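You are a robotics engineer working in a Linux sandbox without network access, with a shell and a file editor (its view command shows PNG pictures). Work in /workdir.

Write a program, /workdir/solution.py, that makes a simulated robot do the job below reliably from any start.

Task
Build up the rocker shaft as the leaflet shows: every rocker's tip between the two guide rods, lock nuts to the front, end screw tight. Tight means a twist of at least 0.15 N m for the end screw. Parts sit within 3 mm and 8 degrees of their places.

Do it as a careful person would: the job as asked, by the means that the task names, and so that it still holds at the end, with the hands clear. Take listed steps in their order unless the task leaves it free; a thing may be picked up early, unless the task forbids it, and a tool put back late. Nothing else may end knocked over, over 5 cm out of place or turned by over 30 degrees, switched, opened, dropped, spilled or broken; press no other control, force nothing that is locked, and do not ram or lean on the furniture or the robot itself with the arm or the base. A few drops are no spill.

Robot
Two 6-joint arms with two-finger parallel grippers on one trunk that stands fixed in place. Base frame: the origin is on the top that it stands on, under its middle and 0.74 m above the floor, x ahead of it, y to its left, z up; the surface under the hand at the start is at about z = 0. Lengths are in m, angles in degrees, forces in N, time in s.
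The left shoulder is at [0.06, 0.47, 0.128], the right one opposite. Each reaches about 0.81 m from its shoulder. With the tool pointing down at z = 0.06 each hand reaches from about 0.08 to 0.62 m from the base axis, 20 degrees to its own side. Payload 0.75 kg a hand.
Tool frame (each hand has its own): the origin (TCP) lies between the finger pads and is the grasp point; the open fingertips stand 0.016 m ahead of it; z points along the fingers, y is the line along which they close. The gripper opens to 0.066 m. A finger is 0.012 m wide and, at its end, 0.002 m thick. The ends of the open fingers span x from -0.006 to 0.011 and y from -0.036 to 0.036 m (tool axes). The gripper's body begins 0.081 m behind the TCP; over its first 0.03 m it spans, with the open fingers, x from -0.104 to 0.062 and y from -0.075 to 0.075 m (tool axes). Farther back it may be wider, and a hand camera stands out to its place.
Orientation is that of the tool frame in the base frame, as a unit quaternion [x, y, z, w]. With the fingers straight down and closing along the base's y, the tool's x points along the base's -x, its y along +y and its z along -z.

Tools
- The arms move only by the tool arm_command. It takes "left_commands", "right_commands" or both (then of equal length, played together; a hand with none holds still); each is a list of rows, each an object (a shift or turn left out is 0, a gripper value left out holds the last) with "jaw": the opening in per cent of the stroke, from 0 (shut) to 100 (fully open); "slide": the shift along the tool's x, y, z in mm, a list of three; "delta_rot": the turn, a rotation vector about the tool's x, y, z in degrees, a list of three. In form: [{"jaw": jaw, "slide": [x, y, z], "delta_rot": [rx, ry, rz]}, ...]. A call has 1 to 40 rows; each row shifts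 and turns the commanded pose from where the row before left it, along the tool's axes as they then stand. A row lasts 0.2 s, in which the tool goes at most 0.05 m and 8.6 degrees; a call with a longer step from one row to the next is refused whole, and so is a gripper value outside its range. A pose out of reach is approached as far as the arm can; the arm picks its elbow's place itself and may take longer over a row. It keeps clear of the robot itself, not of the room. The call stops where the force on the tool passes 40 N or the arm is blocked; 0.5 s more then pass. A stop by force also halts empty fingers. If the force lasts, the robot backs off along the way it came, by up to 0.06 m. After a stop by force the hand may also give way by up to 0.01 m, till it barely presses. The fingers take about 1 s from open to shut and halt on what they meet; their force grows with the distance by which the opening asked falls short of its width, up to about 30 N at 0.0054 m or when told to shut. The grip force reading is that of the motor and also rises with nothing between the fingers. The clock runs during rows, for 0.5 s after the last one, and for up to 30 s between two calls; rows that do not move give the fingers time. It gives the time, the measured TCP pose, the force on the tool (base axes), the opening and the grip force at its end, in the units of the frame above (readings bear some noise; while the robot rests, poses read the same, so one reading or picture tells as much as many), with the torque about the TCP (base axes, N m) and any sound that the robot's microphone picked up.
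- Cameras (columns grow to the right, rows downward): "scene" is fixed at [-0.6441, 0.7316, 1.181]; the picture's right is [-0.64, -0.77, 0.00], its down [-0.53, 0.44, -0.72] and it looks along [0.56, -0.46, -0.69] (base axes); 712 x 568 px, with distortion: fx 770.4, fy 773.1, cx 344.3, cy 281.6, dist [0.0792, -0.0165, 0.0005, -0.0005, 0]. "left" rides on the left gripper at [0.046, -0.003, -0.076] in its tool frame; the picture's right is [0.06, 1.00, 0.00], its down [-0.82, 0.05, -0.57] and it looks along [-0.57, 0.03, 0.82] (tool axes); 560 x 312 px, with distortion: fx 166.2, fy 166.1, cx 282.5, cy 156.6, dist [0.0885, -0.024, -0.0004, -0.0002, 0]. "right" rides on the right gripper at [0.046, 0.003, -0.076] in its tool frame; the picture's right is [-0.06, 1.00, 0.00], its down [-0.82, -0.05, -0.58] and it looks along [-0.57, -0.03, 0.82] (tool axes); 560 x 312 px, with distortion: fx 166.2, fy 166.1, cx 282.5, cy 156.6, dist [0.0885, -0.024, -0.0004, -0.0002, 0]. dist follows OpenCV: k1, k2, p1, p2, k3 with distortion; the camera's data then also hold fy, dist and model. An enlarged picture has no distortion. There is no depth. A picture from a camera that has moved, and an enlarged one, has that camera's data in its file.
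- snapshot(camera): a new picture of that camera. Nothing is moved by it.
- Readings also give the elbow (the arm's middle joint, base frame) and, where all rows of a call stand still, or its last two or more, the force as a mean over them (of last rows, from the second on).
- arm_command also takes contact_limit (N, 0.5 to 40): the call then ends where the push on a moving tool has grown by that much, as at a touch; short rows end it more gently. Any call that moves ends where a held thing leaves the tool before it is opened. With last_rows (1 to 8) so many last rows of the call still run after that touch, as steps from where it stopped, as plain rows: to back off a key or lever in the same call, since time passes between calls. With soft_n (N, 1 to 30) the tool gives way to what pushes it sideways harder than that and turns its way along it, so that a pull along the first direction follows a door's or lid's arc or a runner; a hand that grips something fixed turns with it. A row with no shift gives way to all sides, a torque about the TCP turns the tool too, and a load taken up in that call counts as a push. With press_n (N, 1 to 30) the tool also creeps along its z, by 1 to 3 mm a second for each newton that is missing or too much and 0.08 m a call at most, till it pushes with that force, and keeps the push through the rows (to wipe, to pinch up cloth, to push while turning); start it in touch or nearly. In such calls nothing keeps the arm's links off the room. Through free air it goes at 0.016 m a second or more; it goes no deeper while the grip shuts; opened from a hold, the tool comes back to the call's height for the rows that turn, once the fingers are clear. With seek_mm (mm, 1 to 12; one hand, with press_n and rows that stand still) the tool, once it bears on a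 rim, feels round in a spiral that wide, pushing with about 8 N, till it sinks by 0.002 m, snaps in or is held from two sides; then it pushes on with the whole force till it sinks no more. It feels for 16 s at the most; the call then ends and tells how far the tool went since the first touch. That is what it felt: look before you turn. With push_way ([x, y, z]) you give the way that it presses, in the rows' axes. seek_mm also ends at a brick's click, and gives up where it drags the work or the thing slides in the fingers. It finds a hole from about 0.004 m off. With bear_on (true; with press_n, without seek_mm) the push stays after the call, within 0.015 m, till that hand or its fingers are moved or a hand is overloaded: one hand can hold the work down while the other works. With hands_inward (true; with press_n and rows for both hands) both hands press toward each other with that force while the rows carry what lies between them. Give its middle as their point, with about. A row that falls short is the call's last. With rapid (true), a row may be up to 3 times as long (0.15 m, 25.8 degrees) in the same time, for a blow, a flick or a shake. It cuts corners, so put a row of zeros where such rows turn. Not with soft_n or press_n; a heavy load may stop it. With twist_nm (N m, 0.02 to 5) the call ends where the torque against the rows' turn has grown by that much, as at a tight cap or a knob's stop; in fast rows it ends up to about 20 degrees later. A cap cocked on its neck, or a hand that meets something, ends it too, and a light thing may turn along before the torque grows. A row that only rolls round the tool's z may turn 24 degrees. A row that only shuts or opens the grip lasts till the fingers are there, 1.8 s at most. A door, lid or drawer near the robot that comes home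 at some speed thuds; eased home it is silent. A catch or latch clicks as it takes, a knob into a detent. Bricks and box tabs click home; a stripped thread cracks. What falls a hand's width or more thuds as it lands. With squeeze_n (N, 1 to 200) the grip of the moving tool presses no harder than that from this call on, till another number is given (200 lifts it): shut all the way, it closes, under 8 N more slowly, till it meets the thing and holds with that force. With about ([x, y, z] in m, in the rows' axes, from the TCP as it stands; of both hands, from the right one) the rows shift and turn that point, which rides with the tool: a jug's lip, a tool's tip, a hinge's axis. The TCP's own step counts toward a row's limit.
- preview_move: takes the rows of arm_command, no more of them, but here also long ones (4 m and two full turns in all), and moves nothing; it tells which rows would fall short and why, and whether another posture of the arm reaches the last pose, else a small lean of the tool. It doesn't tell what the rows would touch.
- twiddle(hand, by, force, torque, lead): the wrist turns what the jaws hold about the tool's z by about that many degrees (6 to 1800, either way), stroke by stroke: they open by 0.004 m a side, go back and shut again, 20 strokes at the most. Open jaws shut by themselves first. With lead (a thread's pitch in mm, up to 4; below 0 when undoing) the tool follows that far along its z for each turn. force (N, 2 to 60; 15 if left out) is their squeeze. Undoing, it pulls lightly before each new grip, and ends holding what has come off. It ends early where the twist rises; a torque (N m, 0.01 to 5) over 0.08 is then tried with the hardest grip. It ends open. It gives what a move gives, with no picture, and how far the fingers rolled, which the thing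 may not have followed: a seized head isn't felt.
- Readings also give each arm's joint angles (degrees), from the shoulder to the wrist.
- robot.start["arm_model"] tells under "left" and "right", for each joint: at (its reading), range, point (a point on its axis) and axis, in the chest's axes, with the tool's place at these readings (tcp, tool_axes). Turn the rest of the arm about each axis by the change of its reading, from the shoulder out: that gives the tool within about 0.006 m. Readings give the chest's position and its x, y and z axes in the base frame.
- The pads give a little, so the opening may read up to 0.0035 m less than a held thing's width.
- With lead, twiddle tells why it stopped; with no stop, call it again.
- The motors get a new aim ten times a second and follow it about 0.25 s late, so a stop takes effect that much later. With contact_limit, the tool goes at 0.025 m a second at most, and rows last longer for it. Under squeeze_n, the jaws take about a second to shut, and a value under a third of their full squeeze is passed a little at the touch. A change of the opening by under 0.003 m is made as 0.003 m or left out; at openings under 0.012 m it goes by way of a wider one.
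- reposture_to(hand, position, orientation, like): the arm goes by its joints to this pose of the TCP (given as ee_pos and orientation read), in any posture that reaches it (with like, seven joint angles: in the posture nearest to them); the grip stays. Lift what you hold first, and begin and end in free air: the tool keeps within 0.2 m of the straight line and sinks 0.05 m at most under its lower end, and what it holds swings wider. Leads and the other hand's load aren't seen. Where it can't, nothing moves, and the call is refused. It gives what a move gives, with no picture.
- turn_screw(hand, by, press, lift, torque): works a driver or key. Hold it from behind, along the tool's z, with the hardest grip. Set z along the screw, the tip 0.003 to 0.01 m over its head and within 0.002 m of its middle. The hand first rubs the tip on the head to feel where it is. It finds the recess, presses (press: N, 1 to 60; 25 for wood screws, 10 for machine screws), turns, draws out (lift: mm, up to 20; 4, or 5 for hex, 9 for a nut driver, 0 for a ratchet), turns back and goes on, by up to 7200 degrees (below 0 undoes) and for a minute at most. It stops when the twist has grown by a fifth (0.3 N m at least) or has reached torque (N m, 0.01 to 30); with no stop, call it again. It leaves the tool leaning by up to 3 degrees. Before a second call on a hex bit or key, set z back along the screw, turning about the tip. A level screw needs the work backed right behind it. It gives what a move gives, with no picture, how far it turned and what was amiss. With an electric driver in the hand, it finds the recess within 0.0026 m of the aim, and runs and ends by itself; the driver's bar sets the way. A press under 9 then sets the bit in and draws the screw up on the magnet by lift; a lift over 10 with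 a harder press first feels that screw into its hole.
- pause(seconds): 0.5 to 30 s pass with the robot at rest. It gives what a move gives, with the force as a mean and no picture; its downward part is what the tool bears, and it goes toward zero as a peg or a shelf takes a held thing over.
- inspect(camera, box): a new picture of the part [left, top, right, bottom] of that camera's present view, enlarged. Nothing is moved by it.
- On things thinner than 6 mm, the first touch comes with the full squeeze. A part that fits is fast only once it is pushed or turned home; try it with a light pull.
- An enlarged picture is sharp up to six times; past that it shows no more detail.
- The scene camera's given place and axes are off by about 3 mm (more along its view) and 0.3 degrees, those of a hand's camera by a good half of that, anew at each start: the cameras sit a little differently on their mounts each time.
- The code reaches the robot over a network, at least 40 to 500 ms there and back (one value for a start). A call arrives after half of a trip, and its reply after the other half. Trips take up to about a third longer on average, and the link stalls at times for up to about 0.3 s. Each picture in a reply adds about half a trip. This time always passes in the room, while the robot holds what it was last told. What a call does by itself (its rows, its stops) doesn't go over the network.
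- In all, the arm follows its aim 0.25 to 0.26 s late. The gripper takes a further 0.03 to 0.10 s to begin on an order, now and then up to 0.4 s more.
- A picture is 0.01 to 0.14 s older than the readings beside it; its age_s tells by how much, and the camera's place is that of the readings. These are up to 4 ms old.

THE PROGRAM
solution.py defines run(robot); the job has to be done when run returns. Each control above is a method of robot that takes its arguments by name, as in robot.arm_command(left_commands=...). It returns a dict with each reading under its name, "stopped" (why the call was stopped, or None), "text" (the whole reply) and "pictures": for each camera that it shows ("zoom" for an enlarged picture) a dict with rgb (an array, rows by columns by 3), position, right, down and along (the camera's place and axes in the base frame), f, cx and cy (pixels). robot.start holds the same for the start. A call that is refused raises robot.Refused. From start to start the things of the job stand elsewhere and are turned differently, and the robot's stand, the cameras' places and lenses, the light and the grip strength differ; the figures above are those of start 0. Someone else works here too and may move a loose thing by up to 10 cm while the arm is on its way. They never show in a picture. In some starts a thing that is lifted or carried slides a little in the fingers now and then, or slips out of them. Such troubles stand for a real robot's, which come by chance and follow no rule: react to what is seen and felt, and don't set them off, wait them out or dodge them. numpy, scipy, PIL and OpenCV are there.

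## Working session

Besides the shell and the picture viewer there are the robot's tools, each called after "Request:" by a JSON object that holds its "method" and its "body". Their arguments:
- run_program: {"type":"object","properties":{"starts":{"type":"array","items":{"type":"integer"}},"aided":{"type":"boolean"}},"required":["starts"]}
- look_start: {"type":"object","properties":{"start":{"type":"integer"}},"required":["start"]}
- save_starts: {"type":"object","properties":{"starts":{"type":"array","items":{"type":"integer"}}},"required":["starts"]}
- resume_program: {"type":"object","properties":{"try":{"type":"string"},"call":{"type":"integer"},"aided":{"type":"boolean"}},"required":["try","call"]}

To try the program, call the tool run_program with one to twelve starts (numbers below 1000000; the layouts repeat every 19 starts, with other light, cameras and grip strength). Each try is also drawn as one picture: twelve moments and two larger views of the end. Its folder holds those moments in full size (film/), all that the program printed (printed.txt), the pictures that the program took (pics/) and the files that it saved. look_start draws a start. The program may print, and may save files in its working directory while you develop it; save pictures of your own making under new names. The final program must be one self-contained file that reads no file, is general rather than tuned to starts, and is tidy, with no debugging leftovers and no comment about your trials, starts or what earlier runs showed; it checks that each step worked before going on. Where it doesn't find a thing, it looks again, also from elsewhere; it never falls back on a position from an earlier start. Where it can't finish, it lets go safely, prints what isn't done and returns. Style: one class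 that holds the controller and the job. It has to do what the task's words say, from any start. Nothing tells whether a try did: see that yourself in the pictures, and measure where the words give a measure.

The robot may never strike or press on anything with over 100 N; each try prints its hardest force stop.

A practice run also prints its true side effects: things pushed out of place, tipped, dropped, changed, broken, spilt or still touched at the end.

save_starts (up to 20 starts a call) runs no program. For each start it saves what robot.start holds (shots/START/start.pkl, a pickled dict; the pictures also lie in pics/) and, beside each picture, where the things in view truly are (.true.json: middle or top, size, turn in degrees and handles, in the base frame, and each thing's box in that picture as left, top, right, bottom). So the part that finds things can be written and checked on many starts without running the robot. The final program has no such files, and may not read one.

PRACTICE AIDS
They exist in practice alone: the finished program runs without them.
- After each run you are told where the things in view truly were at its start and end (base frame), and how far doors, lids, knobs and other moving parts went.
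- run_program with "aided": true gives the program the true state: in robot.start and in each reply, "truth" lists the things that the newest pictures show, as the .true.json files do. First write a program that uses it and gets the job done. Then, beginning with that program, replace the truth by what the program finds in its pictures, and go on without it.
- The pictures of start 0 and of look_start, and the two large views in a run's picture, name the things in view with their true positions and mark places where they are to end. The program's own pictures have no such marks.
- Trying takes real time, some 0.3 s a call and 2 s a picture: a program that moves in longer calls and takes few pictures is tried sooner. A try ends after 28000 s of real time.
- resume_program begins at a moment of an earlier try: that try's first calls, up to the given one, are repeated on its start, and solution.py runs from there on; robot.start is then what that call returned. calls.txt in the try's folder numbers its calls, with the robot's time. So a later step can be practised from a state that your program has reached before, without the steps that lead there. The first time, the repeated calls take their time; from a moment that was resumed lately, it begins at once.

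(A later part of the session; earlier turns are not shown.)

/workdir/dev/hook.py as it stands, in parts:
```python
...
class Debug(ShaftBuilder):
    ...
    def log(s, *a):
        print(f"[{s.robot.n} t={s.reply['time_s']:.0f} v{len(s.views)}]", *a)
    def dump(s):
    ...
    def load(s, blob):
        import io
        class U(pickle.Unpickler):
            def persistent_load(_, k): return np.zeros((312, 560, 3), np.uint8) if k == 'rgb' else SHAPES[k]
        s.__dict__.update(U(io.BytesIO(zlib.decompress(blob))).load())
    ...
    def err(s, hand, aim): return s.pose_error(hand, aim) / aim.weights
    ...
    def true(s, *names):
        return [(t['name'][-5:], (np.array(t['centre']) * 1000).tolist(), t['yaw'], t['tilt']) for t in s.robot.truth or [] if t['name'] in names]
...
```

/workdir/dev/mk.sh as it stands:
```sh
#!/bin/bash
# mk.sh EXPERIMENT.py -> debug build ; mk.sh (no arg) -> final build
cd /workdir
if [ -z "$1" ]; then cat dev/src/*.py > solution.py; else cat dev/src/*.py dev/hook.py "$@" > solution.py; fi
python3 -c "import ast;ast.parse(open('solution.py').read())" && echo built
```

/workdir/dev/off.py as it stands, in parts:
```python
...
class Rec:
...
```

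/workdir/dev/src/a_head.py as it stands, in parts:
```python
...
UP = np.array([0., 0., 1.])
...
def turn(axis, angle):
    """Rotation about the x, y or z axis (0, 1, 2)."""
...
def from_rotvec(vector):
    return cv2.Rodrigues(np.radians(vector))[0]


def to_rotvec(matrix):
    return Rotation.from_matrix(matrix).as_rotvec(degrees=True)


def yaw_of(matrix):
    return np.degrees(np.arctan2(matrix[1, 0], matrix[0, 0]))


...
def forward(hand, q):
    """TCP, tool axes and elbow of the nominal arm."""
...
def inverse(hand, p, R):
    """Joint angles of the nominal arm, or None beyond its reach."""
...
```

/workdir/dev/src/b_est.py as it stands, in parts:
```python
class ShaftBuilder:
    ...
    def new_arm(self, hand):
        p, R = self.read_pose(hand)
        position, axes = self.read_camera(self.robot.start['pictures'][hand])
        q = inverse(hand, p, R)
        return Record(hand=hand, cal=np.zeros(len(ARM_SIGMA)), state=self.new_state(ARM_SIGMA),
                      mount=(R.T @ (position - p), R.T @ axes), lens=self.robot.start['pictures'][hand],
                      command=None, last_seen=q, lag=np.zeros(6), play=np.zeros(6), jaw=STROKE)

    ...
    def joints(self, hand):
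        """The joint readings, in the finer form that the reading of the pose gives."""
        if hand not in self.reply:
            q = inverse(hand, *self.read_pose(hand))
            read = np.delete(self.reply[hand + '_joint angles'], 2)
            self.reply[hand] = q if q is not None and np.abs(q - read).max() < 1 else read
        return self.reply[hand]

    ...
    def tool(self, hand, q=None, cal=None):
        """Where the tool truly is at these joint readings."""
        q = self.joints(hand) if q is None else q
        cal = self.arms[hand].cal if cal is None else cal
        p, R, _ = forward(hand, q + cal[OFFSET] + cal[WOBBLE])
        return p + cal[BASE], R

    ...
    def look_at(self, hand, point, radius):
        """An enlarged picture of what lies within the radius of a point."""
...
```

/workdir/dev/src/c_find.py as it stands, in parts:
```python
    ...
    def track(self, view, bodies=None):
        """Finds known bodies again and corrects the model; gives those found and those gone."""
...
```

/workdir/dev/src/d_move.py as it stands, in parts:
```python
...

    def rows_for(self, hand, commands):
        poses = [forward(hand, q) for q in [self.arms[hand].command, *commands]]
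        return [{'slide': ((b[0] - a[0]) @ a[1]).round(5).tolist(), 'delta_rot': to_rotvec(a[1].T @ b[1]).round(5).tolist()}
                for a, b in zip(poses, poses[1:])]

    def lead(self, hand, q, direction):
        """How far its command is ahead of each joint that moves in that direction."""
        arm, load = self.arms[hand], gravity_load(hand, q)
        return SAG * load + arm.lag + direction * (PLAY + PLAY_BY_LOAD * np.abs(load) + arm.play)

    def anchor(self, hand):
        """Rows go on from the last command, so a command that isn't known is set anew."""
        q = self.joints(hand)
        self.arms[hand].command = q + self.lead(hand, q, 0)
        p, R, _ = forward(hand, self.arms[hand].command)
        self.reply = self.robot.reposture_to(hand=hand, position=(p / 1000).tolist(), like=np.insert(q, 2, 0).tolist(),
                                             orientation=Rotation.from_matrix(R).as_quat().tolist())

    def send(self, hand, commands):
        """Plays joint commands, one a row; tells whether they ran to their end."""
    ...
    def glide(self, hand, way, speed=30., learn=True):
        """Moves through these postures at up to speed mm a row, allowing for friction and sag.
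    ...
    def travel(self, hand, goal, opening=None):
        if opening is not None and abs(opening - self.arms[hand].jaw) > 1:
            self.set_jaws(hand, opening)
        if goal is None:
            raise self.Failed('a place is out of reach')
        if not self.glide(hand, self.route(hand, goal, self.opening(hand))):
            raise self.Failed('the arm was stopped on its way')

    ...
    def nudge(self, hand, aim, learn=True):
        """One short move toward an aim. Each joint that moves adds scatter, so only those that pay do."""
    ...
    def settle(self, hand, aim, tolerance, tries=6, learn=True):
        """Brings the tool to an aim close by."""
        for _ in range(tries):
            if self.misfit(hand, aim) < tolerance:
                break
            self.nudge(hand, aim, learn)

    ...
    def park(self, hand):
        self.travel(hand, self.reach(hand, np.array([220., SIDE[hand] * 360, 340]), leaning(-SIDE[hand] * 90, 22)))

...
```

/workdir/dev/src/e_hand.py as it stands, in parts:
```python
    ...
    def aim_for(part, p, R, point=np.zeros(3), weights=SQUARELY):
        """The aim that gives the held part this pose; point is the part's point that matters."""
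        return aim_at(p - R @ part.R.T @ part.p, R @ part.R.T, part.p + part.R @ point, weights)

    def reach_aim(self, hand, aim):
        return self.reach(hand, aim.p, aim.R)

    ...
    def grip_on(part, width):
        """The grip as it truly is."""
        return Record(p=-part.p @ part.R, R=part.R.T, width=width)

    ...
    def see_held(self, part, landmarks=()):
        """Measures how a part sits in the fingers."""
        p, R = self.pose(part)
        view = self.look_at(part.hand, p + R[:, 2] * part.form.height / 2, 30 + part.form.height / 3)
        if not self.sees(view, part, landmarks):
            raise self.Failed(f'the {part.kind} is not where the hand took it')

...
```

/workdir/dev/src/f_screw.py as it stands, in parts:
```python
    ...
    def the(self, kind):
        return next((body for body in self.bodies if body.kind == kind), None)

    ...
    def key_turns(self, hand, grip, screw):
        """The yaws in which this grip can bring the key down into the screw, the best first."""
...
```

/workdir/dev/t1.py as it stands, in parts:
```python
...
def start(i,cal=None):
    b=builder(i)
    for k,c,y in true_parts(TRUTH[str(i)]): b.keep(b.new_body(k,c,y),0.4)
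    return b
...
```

```bash
cd /workdir/dev; for f in e1 e2 e3 e4 e5 t7 t8 t9; do echo "== $f"; head -c 1100 $f.py; done; ls ../runs
```

```text
== e1


def main(b):
    for hand in SIDE:
        b.take_turn(hand); b.log('turn', hand)
        b.find_jig(hand); b.log('jig', b.jig.p, yaw_of(b.jig.R), b.arms[hand].cal[:9])
    b.mark()
== e2


def main(b):
    b.light = 5
    for hand in SIDE:
        b.take_turn(hand); b.find_jig(hand); b.log('jig', b.jig.p, yaw_of(b.jig.R), b.arms[hand].cal[:9])
    b.park('right')
    b.survey()
    b.log([(x.kind[:3], x.p[:2].round(), round(yaw_of(x.R))) for x in b.bodies], b.missing())
    b.bodies = [x for x in b.bodies if x.kind != 'leaflet']
    b.mark('surveyed')
    for kind in ORDER:
        b.mount(kind)
        b.mark('threaded')
    b.look_at('right', b.on_shaft(255), 30); b.scene('s_' + kind, b.on_shaft(150), 80)
    print('\n' * 30)
== e3


def main(b):
    b.verbose = False
    for xy, h in (((336, 255), 15), ((345, 93), 25), ((205, 157), 35), ((214, 271), 50), ((271, 150), 75), ((431, -160), 42)):
        part = min(b.loose(), key=lambda x: np.linalg.norm(x.p[:2] - xy))
        plan = b.direct_plan(part, part.p, part.R); hand = plan.hand; p0, R0 = part.p, part.R
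        b.pick(part, plan)
        b.slide(hand, *b.tool_pose_for(part, p0 + 90 * UP, R0))
        b.slide(hand, *b.tool_pose_for(part, p0 + h * UP, R0))
        b.settle(hand, *b.tool_pose_for(part, p0 + h * UP, R0), 1.5)
        b.log('release', part.kind, b.pose(part)[0])
        b.let_go(part, plan.opening); part.p = p0
        b.robot.pause(seconds=1)
== e4


def main(b):
    b.light = 5
    for kind in ORDER[len(b.stack):]:
        b.mount(kind)
        hand = 'right'
        b.look_at(hand, b.on_shaft(255), 30)
        b.scene('s_' + kind, b.on_shaft(240), 25)
        b.mark('threaded')
    q = b.reach(hand, b.on_shaft(290) + [-20, -50, 0], leaning(75, 50))
    b.travel(hand, q, 66)
    b.look_at(hand, b.on_shaft(255), 30)
    block = next(x for x in b.bodies if x.kind == 'block')
    screw = b.new_body('screw', block.p + block.R @ [0, -35, 36])
    b.keep(screw, 6)
    for lean in (30, 14):
        R = leaning(50, lean)
        b.travel(hand, b.reach(hand, screw.p + 45 * UP - R @ FINGERTIP, R), 36)
        b.look_at(hand, screw.p, 80)
        b.track(b.look_at(hand, screw.p, 25), [screw])
    b.mark('over screw')
== e5


def main(b):
    hand = 'right'
    screw = next(x for x in b.bodies if x.kind == 'screw')
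    b.stack[-1].p = b.on_shaft(253.6)
    tr = lambda: [(t['centre'], t['yaw'], t['tilt']) for t in b.robot.truth if t['name'] == 'end screw']
    plan = next(p for p in b.plans(screw, screw.p, screw.R, (22,)) if p.hand == hand)
    b.pick(screw, plan)
    b.track(b.look_at(hand, b.pose(screw)[0], 25), [screw]); b.log(tr())
    R = turn(2, 88 - yaw_of(screw.R.T))
    b.travel(hand, b.reach(hand, *b.tool_pose_for(screw, b.on_shaft(264.6 + 18 + 14), R)))
    cap = b.stack[-1]
    for z, tol in ((14, 2.5), (4, 0.8)):
        for _ in range(4):
            b.track(b.look_at(hand, b.pose(screw)[0], 30), [screw, b.jig]); b.log(tr())
            pose = b.tool_pose_for(screw, b.on_shaft(264.6 + 18 + z), R)
            if b.misfit(hand, *pose, screw.p) < tol: break
            b.settle(hand, *pose, 0.8 * tol, screw.p)
    b.mark('above')
    b.set_jaws(hand, 0, squeeze_n=5)
    for z in (278, 274, 271):
        b.nudge(hand, *b.tool_pose_for(screw, b.on_shaft(z), R), screw.p, False)
        b.look_at(== t7
from off import *
r=Rec('013')
for k in (27,28,29,30,31):
    b=r.at(r.shots[k]['state']);a=b.arms['right'];q=b.joints('right')
    print(r.shots[k]['n'],'q',q,'lead',a.command-q,'lag',a.lag)
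for n,name,kw,rep in r.calls[40:50]:
    if name=='arm_command': print(n,len(kw['right_commands']),rep['time_s'],rep['right_joint angles'],rep['right_ft_force'],np.sum([x.get('slide',[0,0,0]) for x in kw['right_commands']],0))
print(r.calls[41][3]['text'])
== t8
from off import *
from scipy.optimize import least_squares
def levers(hand,q):
    def pot(q):
        p,R,e=forward(hand,q);w=p-R[:,2]*WRIST_TO_TCP
        return np.array([e[2],w[2],(p-R[:,2]*100)[2],(p-R[:,2]*100+R[:,0]*-30)[2]])
    return np.array([(pot(q+1e-3*s)-pot(q))/np.radians(1e-3) for s in np.eye(6)])/100
for run in sys.argv[1:]:
  r=Rec(run)
  for hand in SIDE:
    M=[m for m in r.moves if m[0]==hand]
    stop=[i for i,m in enumerate(M) if not m[5]]
    M=M[:stop[0]] if stop else M
    M=[m for m in M if not (m[6] and 225<forward(hand,m[2])[0][2]<278)]
    p0=np.array(r.start[hand+'_ee_pos'])*1000;R0=Rotation.from_quat(r.start[hand+'_orientation']).as_matrix()
    D=np.array([np.sign(m[2]-m[4])*(abs(m[2]-m[4])>0.5)*(abs(m[3]-m[4])>0.5) for m in M]);T=np.array([levers(hand,m[2])@[0.8,0.6,1.0,0] for m in M])
    def leads(x):
        out=[]
        for m in M:
            p,R,_=forward(hand,m[1]);S=from_rotvec(x[3:6]);c=inverse(hand,p0+x[:3]+S@(p-p0),S@R);out.append(wrap(c-m[2]))
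        return np.array(out)
    def res(x):
        k=x[6:].reshape(3,6);return ((leads(x)-k[== t9
from off import *
r=Rec('015');print(sorted(r.states));b=r.at(r.states[432]);b.verbose=False
p=b.choose('collar');x=p.part;print(p.hand,p.opening,x.p)
q0=b.joints('right');print(q0,b.tool('right')[0],b.tool('left')[0])
for rise in (0,20,40,60,80,120,160,200,260,300):
    q=b.posture(p.hand,p.grip,x.p+rise*UP,x.R,0);print(rise,q,q is not None and b.clearance(p.hand,q,48))
print([(y.kind,y.p.round()) for y in b.bodies if not y.mounted])
002_start7
003_start7
004_start7
005_start7
006_start7
007_start7
008_start7
009_start7
010_start0
010_start11
010_start13
010_start7
011_start11
011_start7
012_start7
013_start7
014_start7
015_start7
016_start7
017_start7
018_start7
019_start7
020_start7
021_start7
022_start7
023_start7
024_start7
025_start7
026_start7
027_start7
```

```bash
cd /workdir/dev; cat > e12.py <<'E'


def main(b):
    hand = 'right'; arm = b.arms[hand]; b.verbose = False
    q0 = np.array([10., 16, 47, -14, 89, 20])
    b.glide(hand, [q0]); data = []
    def go(tag, cmds):
        c0, qa = arm.command, b.joints(hand)
        b.send(hand, list(cmds) + [cmds[-1]])
        data.append((tag, c0, arm.command, qa, b.joints(hand), b.reply['time_s']))
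    for j in (2, 1, 0):
        for s in (1, -1):
            for k in range(20): go(f'stair{j}', [arm.command + s * 0.1 * np.eye(6)[j]])
    rng = np.random.default_rng(0)
    for rows in (1, 4, 12, 30):
        for k in range(16):
            d = rng.choice([-1, 1], 6) * [1, 1, 1, 0, 0, 0]
            q = b.joints(hand); goal = q + d * rng.uniform(.1, .5, 6)
            last = np.where(d, goal + b.lead(hand, goal, d), arm.command)
            go(f'ramp{rows}', np.linspace(arm.command, last, rows + 1)[1:])
    for period in (1, 2):
        for k in range(14):
            goal = q0 + rng.uniform(-.5, .5, 6); c = goal + b.lead(hand, goal, 0)
            band = b.lead(hand, goal, 1) - b.lead(hand, goal, 0)
            go(f'ring{period}', [c + band * a * (-1) ** i for i, a in enumerate(np.linspace(2.2, 0, 12)) for _ in range(period)])
    pickle.dump(data, open('fr.pkl', 'wb'))
E
cd ..; dev/mk.sh dev/e12.py
```

```text
built
```

Request:
{"method": "run_program", "body": {"starts": [7]}}

```text
start 7: the program ran to its end; ended at 509 s after 214 calls; force stops 0; side effects: none; picture: runs/028_start7/film.png
truly, at the start (base frame, m): thrust collar middle [0.097, -0.033, 0.005], turned -120.0 degrees; exhaust rocker middle [0.124, 0.127, 0.008], turned -63.0 degrees; shaft pedestal middle [0.143, -0.201, 0.01], turned -114.0 degrees; intake rocker middle [0.2, 0.155, 0.008], turned -93.0 degrees; spacer sleeve middle [0.088, -0.121, 0.01], turned -106.0 degrees; intake rocker middle [0.267, 0.147, 0.008], turned -75.0 degrees; shaft pedestal middle [0.264, -0.183, 0.01], turned -77.0 degrees; exhaust rocker middle [0.211, 0.269, 0.008], turned -80.0 degrees; spacer sleeve middle [0.167, -0.272, 0.01], turned -98.0 degrees; exhaust rocker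 middle [0.334, 0.253, 0.008], turned -87.0 degrees; shaft pedestal middle [0.431, -0.16, 0.01], turned -104.0 degrees; intake rocker middle [0.342, 0.09, 0.008], turned -79.0 degrees; thrust collar middle [0.368, -0.086, 0.005], turned -73.0 degrees; shaft end cap middle [0.415, -0.227, 0.006], turned -56.0 degrees; end screw middle [0.257, -0.327, 0.031], turned -95.0 degrees; hex key middle [0.327, -0.332, 0.048], turned -95.0 degrees
truly, at the end (base frame, m): thrust collar middle [0.097, -0.033, 0.005], turned -120.0 degrees; exhaust rocker middle [0.124, 0.127, 0.008], turned -63.0 degrees; shaft pedestal middle [0.143, -0.201, 0.01], turned -114.0 degrees; intake rocker middle [0.2, 0.155, 0.008], turned -93.0 degrees; spacer sleeve middle [0.088, -0.121, 0.01], turned -106.0 degrees; intake rocker middle [0.267, 0.147, 0.008], turned -75.0 degrees; shaft pedestal middle [0.264, -0.183, 0.01], turned -77.0 degrees; exhaust rocker middle [0.211, 0.269, 0.008], turned -80.0 degrees; spacer sleeve middle [0.167, -0.272, 0.01], turned -98.0 degrees; exhaust rocker middle [0.334, 0.253, 0.008], turned -87.0 degrees; shaft pedestal middle [0.431, -0.16, 0.01], turned -104.0 degrees; intake rocker middle [0.342, 0.09, 0.008], turned -79.0 degrees; thrust collar middle [0.368, -0.086, 0.005], turned -73.0 degrees; shaft end cap middle [0.415, -0.227, 0.006], turned -56.0 degrees; end screw middle [0.257, -0.327, 0.031], turned -95.0 degrees; hex key middle [0.327, -0.332, 0.048], turned -95.0 degrees
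```

```bash
cd /workdir/dev; cat > t16.py <<'E'
from off import *
D=pickle.load(open('/workdir/runs/%s/fr.pkl'%sys.argv[1],'rb'))
tags=list(dict.fromkeys(d[0] for d in D))
for t in tags:
    X=[d for d in D if d[0]==t]
    if t.startswith('stair'):
        j=int(t[-1]); print(t,'dq',np.array([(d[4]-d[3])[j] for d in X])); print('  lead',np.array([(d[2]-d[4])[j] for d in X])); print('  others rms',np.std([d[4]-d[3] for d in X],0))
    else:
        L=np.array([d[2]-d[4] for d in X]); S=np.sign([d[2]-d[1] for d in X]); dq=np.array([d[4]-d[3] for d in X])
        print(t,'mean lead',L.mean(0),'std',L.std(0))
        if t.startswith('ramp'):
            for j in range(3): print('   j',j,'up',L[S[:,j]>0,j],'down',L[S[:,j]<0,j])
            print('   dq rms of others',dq[:,3:].std(0))
E
python3 t16.py 028_start7
```

```text
stair2 dq [ 0.1  -0.06 -0.05  0.22 -0.24 -0.01  0.02  0.12  0.25  0.12 -0.12  0.07  0.23  0.16  0.13  0.22  0.12  0.14 -0.14  0.39  0.08 -0.15 -0.04 -0.23  0.   -0.09 -0.13  0.13 -0.22 -0.15 -0.43 -0.13 -0.11 -0.13 -0.   -0.12
 -0.48  0.45 -0.19 -0.09]
  lead [-1.18 -1.02 -0.87 -1.   -0.66 -0.54 -0.46 -0.48 -0.63 -0.65 -0.44 -0.41 -0.54 -0.59 -0.62 -0.74 -0.76 -0.8  -0.56 -0.84 -1.02 -0.97 -1.03 -0.9  -1.   -1.01 -0.99 -1.21 -1.1  -1.04 -0.71 -0.68 -0.67 -0.65 -0.75 -0.72
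 -0.35 -0.9  -0.81 -0.82]
  others rms [0.04 0.07 0.19 0.06 0.28 0.08]
stair1 dq [ 0.03 -0.06  0.12 -0.04 -0.03 -0.01  0.5   0.11  0.03 -0.02 -0.    0.4   0.03 -0.07 -0.07  0.4   0.18  0.33 -0.    0.03 -0.11  0.1  -0.01 -0.09  0.   -0.03  0.03  0.13  0.01 -0.17 -0.    0.05 -0.12  0.14 -0.11 -0.43
 -0.03 -0.05 -0.13 -0.09]
  lead [-0.72 -0.56 -0.58 -0.43 -0.31 -0.19 -0.59 -0.6  -0.53 -0.4  -0.3  -0.61 -0.54 -0.37 -0.19 -0.49 -0.57 -0.8  -0.7  -0.63 -0.61 -0.82 -0.91 -0.92 -1.02 -1.09 -1.22 -1.45 -1.56 -1.49 -1.59 -1.74 -1.71 -1.96 -1.95 -1.61
 -1.69 -1.74 -1.71 -1.72]
  others rms [0.03 0.16 0.16 0.09 0.25 0.05]
stair0 dq [ 0.   -0.05  0.07  0.02  0.04  0.09  0.27  0.06  0.08  0.12  0.26 -0.09  0.06  0.02  0.2   0.19  0.02  0.15 -0.03  0.3   0.02 -0.07  0.    0.   -0.01 -0.03 -0.07 -0.02 -0.17 -0.17 -0.15 -0.13 -0.17 -0.02 -0.09 -0.08
  0.01 -0.18 -0.14 -0.18]
  lead [ 0.11  0.25  0.28  0.36  0.42  0.43  0.26  0.3   0.32  0.3   0.15  0.33  0.37  0.46  0.36  0.27  0.36  0.3   0.44  0.24  0.12  0.09 -0.01 -0.12 -0.2  -0.28 -0.31 -0.38 -0.31 -0.24 -0.19 -0.16 -0.09 -0.18 -0.18 -0.2
 -0.31 -0.23 -0.19 -0.11]
  others rms [0.12 0.07 0.11 0.11 0.13 0.08]
ramp1 mean lead [-0.04 -0.96 -0.76 -0.15 -0.1   0.01] std [0.3  0.66 0.41 0.11 0.21 0.06]
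   j 0 up [0.53 0.32 0.27 0.14 0.09 0.17 0.41] down [-0.23 -0.38 -0.28 -0.4  -0.4  -0.26 -0.19 -0.31 -0.08]
   j 1 up [-0.54 -0.52 -0.38 -0.34 -0.1  -0.14 -0.35 -0.25] down [-2.04 -1.74 -1.35 -1.59 -1.59 -1.4  -1.6  -1.46]
   j 2 up [ 0.15 -0.05 -0.7  -0.61 -0.65 -0.35] down [-1.13 -0.42 -1.23 -1.14 -1.06 -1.03 -0.94 -0.71 -1.31 -1.02]
   dq rms of others [0.11 0.32 0.07]
ramp4 mean lead [ 0.13 -1.02 -0.3  -0.14 -0.36 -0.01] std [0.24 0.7  0.35 0.11 0.28 0.05]
   j 0 up [0.26 0.34 0.32 0.24 0.23 0.28 0.3  0.33 0.28 0.42 0.15] down [-0.18 -0.28 -0.22 -0.12 -0.26]
   j 1 up [-0.16 -0.61 -0.52 -0.17 -0.21 -0.88 -0.68 -0.61 -0.49 -0.75] down [-1.61 -1.78 -1.99 -1.93 -2.08 -1.89]
   j 2 up [-0.34 -0.14  0.05 -0.65 -0.63  0.1  -0.17  0.26  0.26] down [-0.93 -0.28 -0.16 -0.31 -0.63 -0.78 -0.38]
   dq rms of others [0.17 0.32 0.07]
ramp12 mean lead [ 0.03 -1.28 -0.05 -0.16 -0.55  0.01] std [0.3  0.79 0.55 0.1  0.37 0.09]
   j 0 up [0.31 0.13 0.29 0.34 0.34 0.3  0.18 0.17 0.2  0.25] down [-0.36 -0.36 -0.29 -0.16 -0.39 -0.53]
   j 1 up [-0.37 -0.54 -0.74 -0.27 -0.83 -0.77 -1.39 -0.69 -0.66 -0.8 ] down [-1.95 -2.1  -2.44 -2.29 -2.1  -2.59]
   j 2 up [-0.46  0.5   0.58 -0.07 -0.24] down [-0.81 -0.42 -0.06 -1.12  0.43  0.52 -0.33  0.6   0.41 -0.77  0.51]
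   dq rms of others [0.16 0.38 0.11]
ramp30 mean lead [ 0.38 -0.28 -1.98 -0.78  0.44 -0.04] std [0.33 0.5  0.45 0.39 0.37 0.19]
   j 0 up [0.23 0.5  0.37 0.6  0.53 0.59 0.78 0.66 0.67 0.7 ] down [-0.31 -0.32  0.06  0.22  0.29  0.59]
   j 1 up [-0.46  0.52 -0.02  0.16 -0.18  0.14] down [-1.09  0.11 -0.08 -0.67 -1.39 -0.83 -0.51 -0.09  0.17 -0.21]
   j 2 up [-2.91 -1.98 -2.54 -1.9  -2.41 -0.97 -1.97 -1.94 -1.83 -1.71 -1.85 -2.45 -1.99] down [-1.22 -2.03 -1.99]
   dq rms of others [0.19 0.55 0.12]
ring1 mean lead [ 0.73  0.38 -2.59 -1.24  0.55  0.31] std [0.07 0.13 0.32 0.1  0.32 0.13]
ring2 mean lead [ 0.78  0.59 -2.74 -1.34  0.63  0.3 ] std [0.06 0.19 0.38 0.09 0.28 0.12]
```

```bash
cd /workdir/dev; cat > t17.py <<'E'
from off import *
r=Rec('028');D=pickle.load(open('/workdir/runs/028_start7/fr.pkl','rb'))
calls=[c for c in r.calls if c[1]=='arm_command'][-len(D):]
print(calls[-40][3]['text'][:900])
def sim(f):
    p,R,_=forward('right',D[0][1]);out=[]
    for c,d in zip(calls,D):
        for row in c[2]['right_commands']:
            s,w=f(np.array(row['slide']),np.array(row['delta_rot']))
            p=p+R@s;R=R@from_rotvec(w)
        out.append(inverse('right',p,R)-d[4])
    out=np.array(out);return out[:120].mean(0),out[-28:].mean(0)
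print('exact',*sim(lambda s,w:(s,w)))
for ds,dw in ((1,1),(1,2),(2,1),(0,1),(2,2)): print('round',ds,dw,*sim(lambda s,w:(s.round(ds),w.round(dw))))
for ts,tw in ((0.1,0),(0.2,0),(0.3,0),(0.5,0),(0,0.05),(0,0.1),(0,0.0573)): print('thr',ts,tw,*sim(lambda s,w:(s*(np.linalg.norm(s)>ts),w*(np.linalg.norm(w)>tw))))
for d in D[150:186]: print(d[0],d[2]-d[1],d[2]-d[4], d[5])
E
python3 t17.py
```

```text
time_s: 299.4
left_ee_pos: [0.3086, 0.1755, 0.3328]
left_orientation: [0.002, 1.0, 0.009, -0.008]
left_ft_force: [0.5, 0.6, -0.6]
left_torque: [0.0, 0.02, 0.01]
left_gripper_width: 0.0659
left_gripper_force: 0.1
left_joint angles: [49.8, 11.0, 0.0, 55.1, 0.1, 115.3, 49.6]
left_elbow: [0.135, 0.3812, 0.411]
right_ee_pos: [0.5847, -0.3579, 0.3312]
right_orientation: [0.052, 0.965, -0.038, 0.254]
right_ft_force: [-6.0, -2.3, -7.2]
right_torque: [0.01, -0.14, 0.09]
right_gripper_width: 0.0659
right_gripper_force: 0.0
right_joint angles: [17.1, 23.6, 0.0, 41.7, -13.8, 88.2, 20.4]
right_elbow: [0.227, -0.419, 0.379]
right joints allow a turn about the tool's z of: [150.0, -190.0]
chest position: [-0.0002, -0.0001, 0.1279]
chest axes: [[1.0, 0.0, 0.0], [0.0, 1.0, 0.0], [0.0, 0.0, 1.0]]
exact [ 0.08 -0.89 -0.54 -0.11 -0.15  0.01] [ 0.75  0.48 -2.67 -1.29  0.59  0.3 ]
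round 1 1 [-0.11 -0.94 -0.57  0.36 -0.19 -0.07] [-0.03 -0.89  0.09 -0.4  -1.17 -0.3 ]
round 1 2 [ 0.06 -0.86 -0.65 -0.09 -0.08  0.02] [ 0.01 -0.93 -0.6  -0.14 -0.12  0.05]
round 2 1 [-0.1  -0.98 -0.43  0.35 -0.28 -0.04] [ 0.31  0.54 -2.13 -0.56 -0.33 -0.19]Traceback (most recent call last):
  File "/workdir/dev/t17.py", line 14, in <module>
    for ds,dw in ((1,1),(1,2),(2,1),(0,1),(2,2)): print('round',ds,dw,*sim(lambda s,w:(s.round(ds),w.round(dw))))
                                                                       ~~~^^^^^^^^^^^^^^^^^^^^^^^^^^^^^^^^^^^^^^
  File "/workdir/dev/t17.py", line 11, in sim
    out.append(inverse('right',p,R)-d[4])
               ~~~~~~~~~~~~~~~~~~~~^~~~~
TypeError: unsupported operand type(s) for -: 'NoneType' and 'float'
```

```bash
cd /workdir/dev; cat > t17.py <<'E'
from off import *
r=Rec('028')
print(r.start['left_ee_pos'],r.start['right_ee_pos'])
for c in r.calls[:4]+r.calls[-1:]: print(c[0],c[1],c[3]['left_ee_pos'],c[3]['right_ee_pos'])
D=pickle.load(open('/workdir/runs/028_start7/fr.pkl','rb'))
calls=[c for c in r.calls if c[1]=='arm_command'][-len(D):]
p,R,_=forward('right',D[0][1]);out=[]
for c,d in zip(calls,D):
    for row in c[2]['right_commands']:
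        p=p+R@np.round(row['slide'],1);R=R@from_rotvec(np.round(row['delta_rot'],2))
    out.append(inverse('right',p,R)-d[4])
out=np.array(out)
for t in dict.fromkeys(d[0] for d in D):
    k=np.array([d[0]==t for d in D]);S=np.sign([d[2]-d[1] for d in D])[k];L=out[k]
    if t.startswith('ramp'):
        print(t,[(np.round([L[S[:,j]==s,j].mean(),L[S[:,j]==s,j].std()],2).tolist()) for j in range(3) for s in (1,-1)],L[:,3:].std(0))
    else: print(t,L.mean(0),L.std(0))
q=D[-1][4]
J=np.array([(forward('right',q+.01*s)[0]-forward('right',q)[0])/.01 for s in np.eye(6)]).T
for t in ('ring1','ring2'):
    k=np.array([d[0]==t for d in D]);print(t,(out[k]@J.T).std(0));print(np.corrcoef(out[k].T))
E
python3 t17.py
```

```text
[0.3086, 0.1751, 0.333] [0.3, -0.4706, 0.3239]
1 reposture_to [0.3083, 0.1755, 0.333] [0.2991, -0.4702, 0.3238]
2 arm_command [0.3083, 0.1755, 0.3331] [0.5595, -0.4323, 0.3642]
3 arm_command [0.3083, 0.1755, 0.3331] [0.5602, -0.4316, 0.3642]
4 arm_command [0.3084, 0.1755, 0.3331] [0.5607, -0.4314, 0.3644]
214 arm_command [0.3086, 0.1755, 0.3328] [0.555, -0.436, 0.3641]
stair2 [ 0.17 -0.63 -0.6  -0.1  -0.17  0.14] [0.12 0.12 0.24 0.12 0.25 0.09]
stair1 [-0.03 -0.88 -0.61 -0.06 -0.15 -0.02] [0.03 0.56 0.29 0.07 0.23 0.05]
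stair0 [ 0.05 -1.08 -0.74 -0.13  0.08 -0.05] [0.27 0.2  0.21 0.14 0.24 0.07]
ramp1 [[0.28, 0.15], [-0.27, 0.1], [-0.32, 0.14], [-1.6, 0.2], [-0.36, 0.3], [-1.0, 0.25]] [0.11 0.21 0.06]
ramp4 [[0.27, 0.07], [-0.23, 0.05], [-0.37, 0.21], [-1.75, 0.1], [-0.39, 0.3], [-0.81, 0.29]] [0.11 0.25 0.05]
ramp12 [[0.33, 0.05], [-0.3, 0.07], [-0.32, 0.2], [-1.74, 0.29], [-0.66, 0.24], [-0.82, 0.51]] [0.1  0.35 0.08]
ramp30 [[0.21, 0.11], [-0.29, 0.11], [-0.82, 0.16], [-1.57, 0.36], [-0.49, 0.33], [-0.48, 0.23]] [0.14 0.31 0.13]
ring1 [-0.02 -0.97 -0.66 -0.12 -0.08  0.04] [0.07 0.11 0.25 0.1  0.3  0.1 ]
ring2 [ 0.04 -0.9  -0.54 -0.16 -0.16  0.07] [0.07 0.17 0.31 0.08 0.25 0.12]
ring1 [0.94 0.64 1.12]
[[ 1.    0.3   0.08 -0.12 -0.09  0.52]
 [ 0.3   1.   -0.35 -0.43 -0.03  0.27]
 [ 0.08 -0.35  1.   -0.27 -0.78  0.37]
 [-0.12 -0.43 -0.27  1.    0.41 -0.58]
 [-0.09 -0.03 -0.78  0.41  1.   -0.28]
 [ 0.52  0.27  0.37 -0.58 -0.28  1.  ]]
ring2 [0.63 0.51 0.95]
[[ 1.    0.19  0.06 -0.51 -0.05  0.3 ]
 [ 0.19  1.   -0.88 -0.57  0.7  -0.26]
 [ 0.06 -0.88  1.    0.51 -0.64  0.3 ]
 [-0.51 -0.57  0.51  1.   -0.35 -0.24]
 [-0.05  0.7  -0.64 -0.35  1.    0.12]
 [ 0.3  -0.26  0.3  -0.24  0.12  1.  ]]
```

```bash
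cd /workdir/dev; cat >> t17.py <<'E'
def jac(q):
    p,R,_=forward('right',q);out=[]
    for s in np.eye(6):
        p2,R2,_=forward('right',q+.01*s);out.append(np.r_[(p2-p)/1000,np.radians(to_rotvec(R2@R.T))]/np.radians(.01))
    return np.array(out)
tau=np.array([jac(d[4])@np.r_[c[3]['right_ft_force'],c[3]['right_torque']] for c,d in zip(calls,D)])
K=[]
for j in range(6):
    k=np.polyfit(np.radians(out[:,j]),tau[:,j],1);K.append(-k[0]);print(j,k,np.corrcoef(out[:,j],tau[:,j])[0,1],'tau range',np.percentile(tau[:,j],[3,97]))
J=jac(D[-1][4]);C=J.T@np.diag(1/np.abs(K))@J;print(C[:3,:3]*1000,'mm/N')
E
python3 t17.py | tail -9
```

```text
0 [-63.34  -0.01] -0.4428901204337543 tau range [-1.04  0.99]
1 [-30.02  -0.22] -0.16709089323704238 tau range [-2.34  2.87]
2 [-122.19   -1.26] -0.2560033216584076 tau range [-4.52  4.56]
3 [-9.55 -0.02] -0.09844315437885767 tau range [-0.37  0.39]
4 [-197.75   -0.37] -0.459508147377869 tau range [-3.78  3.6 ]
5 [-12.85  -0.01] -0.38758712357729974 tau range [-0.13  0.11]
[[ 2.01 -0.18 -3.59]
 [-0.18  7.92 -1.39]
 [-3.59 -1.39  9.41]] mm/N
```

```bash
cd /workdir/dev; python3 - <<'E'
import re
s=open('src/d_move.py').read()
old=s[s.index("    def rows_for"):s.index("    def lead")]
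new='''    def rows_for(self, hand, commands):
        """Rows count in steps of 0.1 mm and 0.01 degrees, so each makes up for the rounding before it."""
        (p, R), rows = self.arms[hand].aimed, []
        for q in commands:
            goal, axes, _ = forward(hand, q)
            slide, spin = ((goal - p) @ R).round(1), to_rotvec(R.T @ axes).round(2)
            rows.append({'slide': slide.tolist(), 'delta_rot': spin.tolist()})
            p, R = p + R @ slide, R @ from_rotvec(spin)
        self.arms[hand].aimed = p, R
        return rows

'''
s=s.replace(old,new)
s=s.replace('''        p, R, _ = forward(hand, self.arms[hand].command)
        self.reply''','''        self.arms[hand].aimed = p, R = forward(hand, self.arms[hand].command)[:2]
        self.reply''')
open('src/d_move.py','w').write(s)
s=open('src/b_est.py').read()
s=s.replace("command=None, last_seen","command=None, aimed=None, last_seen")
open('src/b_est.py','w').write(s)
E
cat > e13.py <<'E'


def main(b):
    block, screw, key = b.the('block'), b.the('screw'), b.the('key')
    hand = key.hand
    for a in b.arms.values(): a.command = None; a.lag *= 0
    turns = b.key_turns(hand, b.grip_on(key, 16), screw)
    yaw = next(y for y in turns if abs((y - yaw_of(screw.R) + 30) % 60 - 30) <= 1)
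    b.park('left')
    marks = [screw] + b.stack[-3:]
    mouth = lambda: screw.p + 8 * UP
    W = np.array([1, 1, .3, .5, .5, .3])
    aim = lambda h, dy=0, off=0: b.aim_for(key, mouth() + h * UP + off, turn(2, yaw + dy), np.zeros(3), W)
    b.travel(hand, b.reach_aim(hand, aim(16)))
    b.verbose = False
    for cycle in range(8):
        b.see_held(key, marks)
        b.track(b.look_at(hand, mouth() + 8 * UP, 20), [key] + marks)
        b.nudge(hand, aim(7)); b.settle(hand, aim(3), 1.3, 4)
        b.track(b.look_at(hand, mouth(), 20), marks)
        b.log('CYCLE', cycle, b.err(hand, aim(3)), key.p, to_rotvec(key.R))
        if cycle < 5:
            b.nudge(hand, aim(-1.5), False); off = np.zeros(3)
            for k in range(14):
                e = b.err(hand, aim(0)); b.log('  ', k, e, off)
                if e[2] > 3.2: break
                off = np.clip(0.6 * off + 0.6 * e[:3] * [1, 1, 0], -2.5, 2.5)
                b.nudge(hand, aim(-4.5, (4, -4)[k % 2], off), False)
        else:
            b.nudge(hand, aim(0), False)
            b.reply = b.robot.arm_command(right_commands=[{}] * 3, press_n=(3, 3, 6)[cycle - 5], seek_mm=3, push_way=(-b.tool(hand)[1][2]).tolist())
            b.arms[hand].command = None
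            b.log('  seek', b.err(hand, aim(0)))
        b.see_held(key, marks); b.log('  seen', b.err(hand, aim(0)), key.p, to_rotvec(key.R), b.true('hex key', 'end screw'))
        b.slide(hand, aim(16), 4)
E
cd ..; dev/mk.sh dev/resume.txt dev/e13.py
```

```text
built
```

Request:
{"method": "resume_program", "body": {"try": "026_start7", "call": 641, "aided": true}}

```text
start 7: the program ran to its end; ended at 1375 s after 144 calls; force stops 0; side effects: rs key is still touched; rs intake2 was dropped, not set down; rs exhaust2 was dropped, not set down; rs stand2 was dropped, not set down; picture: runs/029_start7/film.png
truly, at the start (base frame, m): thrust collar middle [0.097, -0.033, 0.005], turned -120.0 degrees; exhaust rocker middle [0.124, 0.127, 0.008], turned -63.0 degrees; shaft pedestal middle [0.143, -0.201, 0.01], turned -114.0 degrees; intake rocker middle [0.2, 0.155, 0.008], turned -93.0 degrees; spacer sleeve middle [0.088, -0.121, 0.01], turned -106.0 degrees; intake rocker middle [0.267, 0.147, 0.008], turned -75.0 degrees; shaft pedestal middle [0.264, -0.183, 0.01], turned -77.0 degrees; exhaust rocker middle [0.211, 0.269, 0.008], turned -80.0 degrees; spacer sleeve middle [0.167, -0.272, 0.01], turned -98.0 degrees; exhaust rocker middle [0.334, 0.253, 0.008], turned -87.0 degrees; shaft pedestal middle [0.431, -0.16, 0.01], turned -104.0 degrees; intake rocker middle [0.342, 0.09, 0.008], turned -79.0 degrees; thrust collar middle [0.368, -0.086, 0.005], turned -73.0 degrees; shaft end cap middle [0.415, -0.227, 0.006], turned -56.0 degrees; end screw middle [0.257, -0.327, 0.031], turned -95.0 degrees; hex key middle [0.327, -0.332, 0.048], turned -95.0 degrees
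truly, at the end (base frame, m): thrust collar middle [0.25, 0.005, 0.247], turned -166.0 degrees; exhaust rocker middle [0.248, 0.0, 0.198], turned -95.0 degrees; shaft pedestal middle [0.257, 0.005, 0.144], turned -90.0 degrees; intake rocker middle [0.249, -0.001, 0.126], turned -92.0 degrees; spacer sleeve middle [0.25, 0.005, 0.18], turned 144.0 degrees; intake rocker middle [0.249, -0.001, 0.234], turned -91.0 degrees; shaft pedestal middle [0.257, 0.005, 0.216], turned -91.0 degrees; exhaust rocker middle [0.249, -0.001, 0.162], turned -90.0 degrees; spacer sleeve middle [0.25, 0.005, 0.108], turned 119.0 degrees; exhaust rocker middle [0.249, -0.001, 0.054], turned -89.0 degrees; shaft pedestal middle [0.257, 0.005, 0.072], turned -90.0 degrees; intake rocker middle [0.249, -0.001, 0.09], turned -90.0 degrees; shaft end cap middle [0.25, 0.005, 0.259], turned -141.0 degrees; end screw middle [0.25, 0.005, 0.26], turned -103.0 degrees; hex key middle [0.248, -0.001, 0.335], turned 47.0 degrees; leaflet middle [0.532, 0.383, 0.133], turned -91.0 degrees
 bears again, or is held from two sides; the commanded pose is now the measured one the right tool went since the first touch: [-0.0012, -0.0052, -0.0056] | stopped in row 3 (right hand): it sank and bears again, or is held from two sides; the commanded pose is now the measured one
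[772 t=1341 v27]   seek [-0.24  1.15  6.82 -3.7   1.05  0.46]
[773 t=1341 v28]   seen [-0.13  1.07  6.63 -3.77  0.99  0.52] [45.42 -1.18 76.85] [  -0.08 -145.41    0.09] [('screw', [250.0, 5.0, 260.0], -103.0, 0), ('x key', [248.0, 1.0, 310.0], 47.0, 6)]
[780 t=1350 v31] CYCLE 7 [-0.15 -0.2  -1.65  0.08 -0.05 -0.28] [45.41 -1.16 76.85] [  -0.1 -145.4    0.1]
   [782 arm_command]  the right tool went since the first touch: [0.0012, 0.0045, -0.0026]
[782 t=1370 v31]   seek [ -5.2  -11.13   4.19  -3.3    1.96   0.77]
[783 t=1370 v32]   seen [ -4.86 -11.43   3.96  -3.41   1.89   0.81] [45.42 -1.15 76.82] [  -0.1 -145.4    0.1] [('screw', [250.0, 5.0, 260.0], -103.0, 0), ('x key', [251.0, 9.0, 315.0], 47.0, 1)]
```

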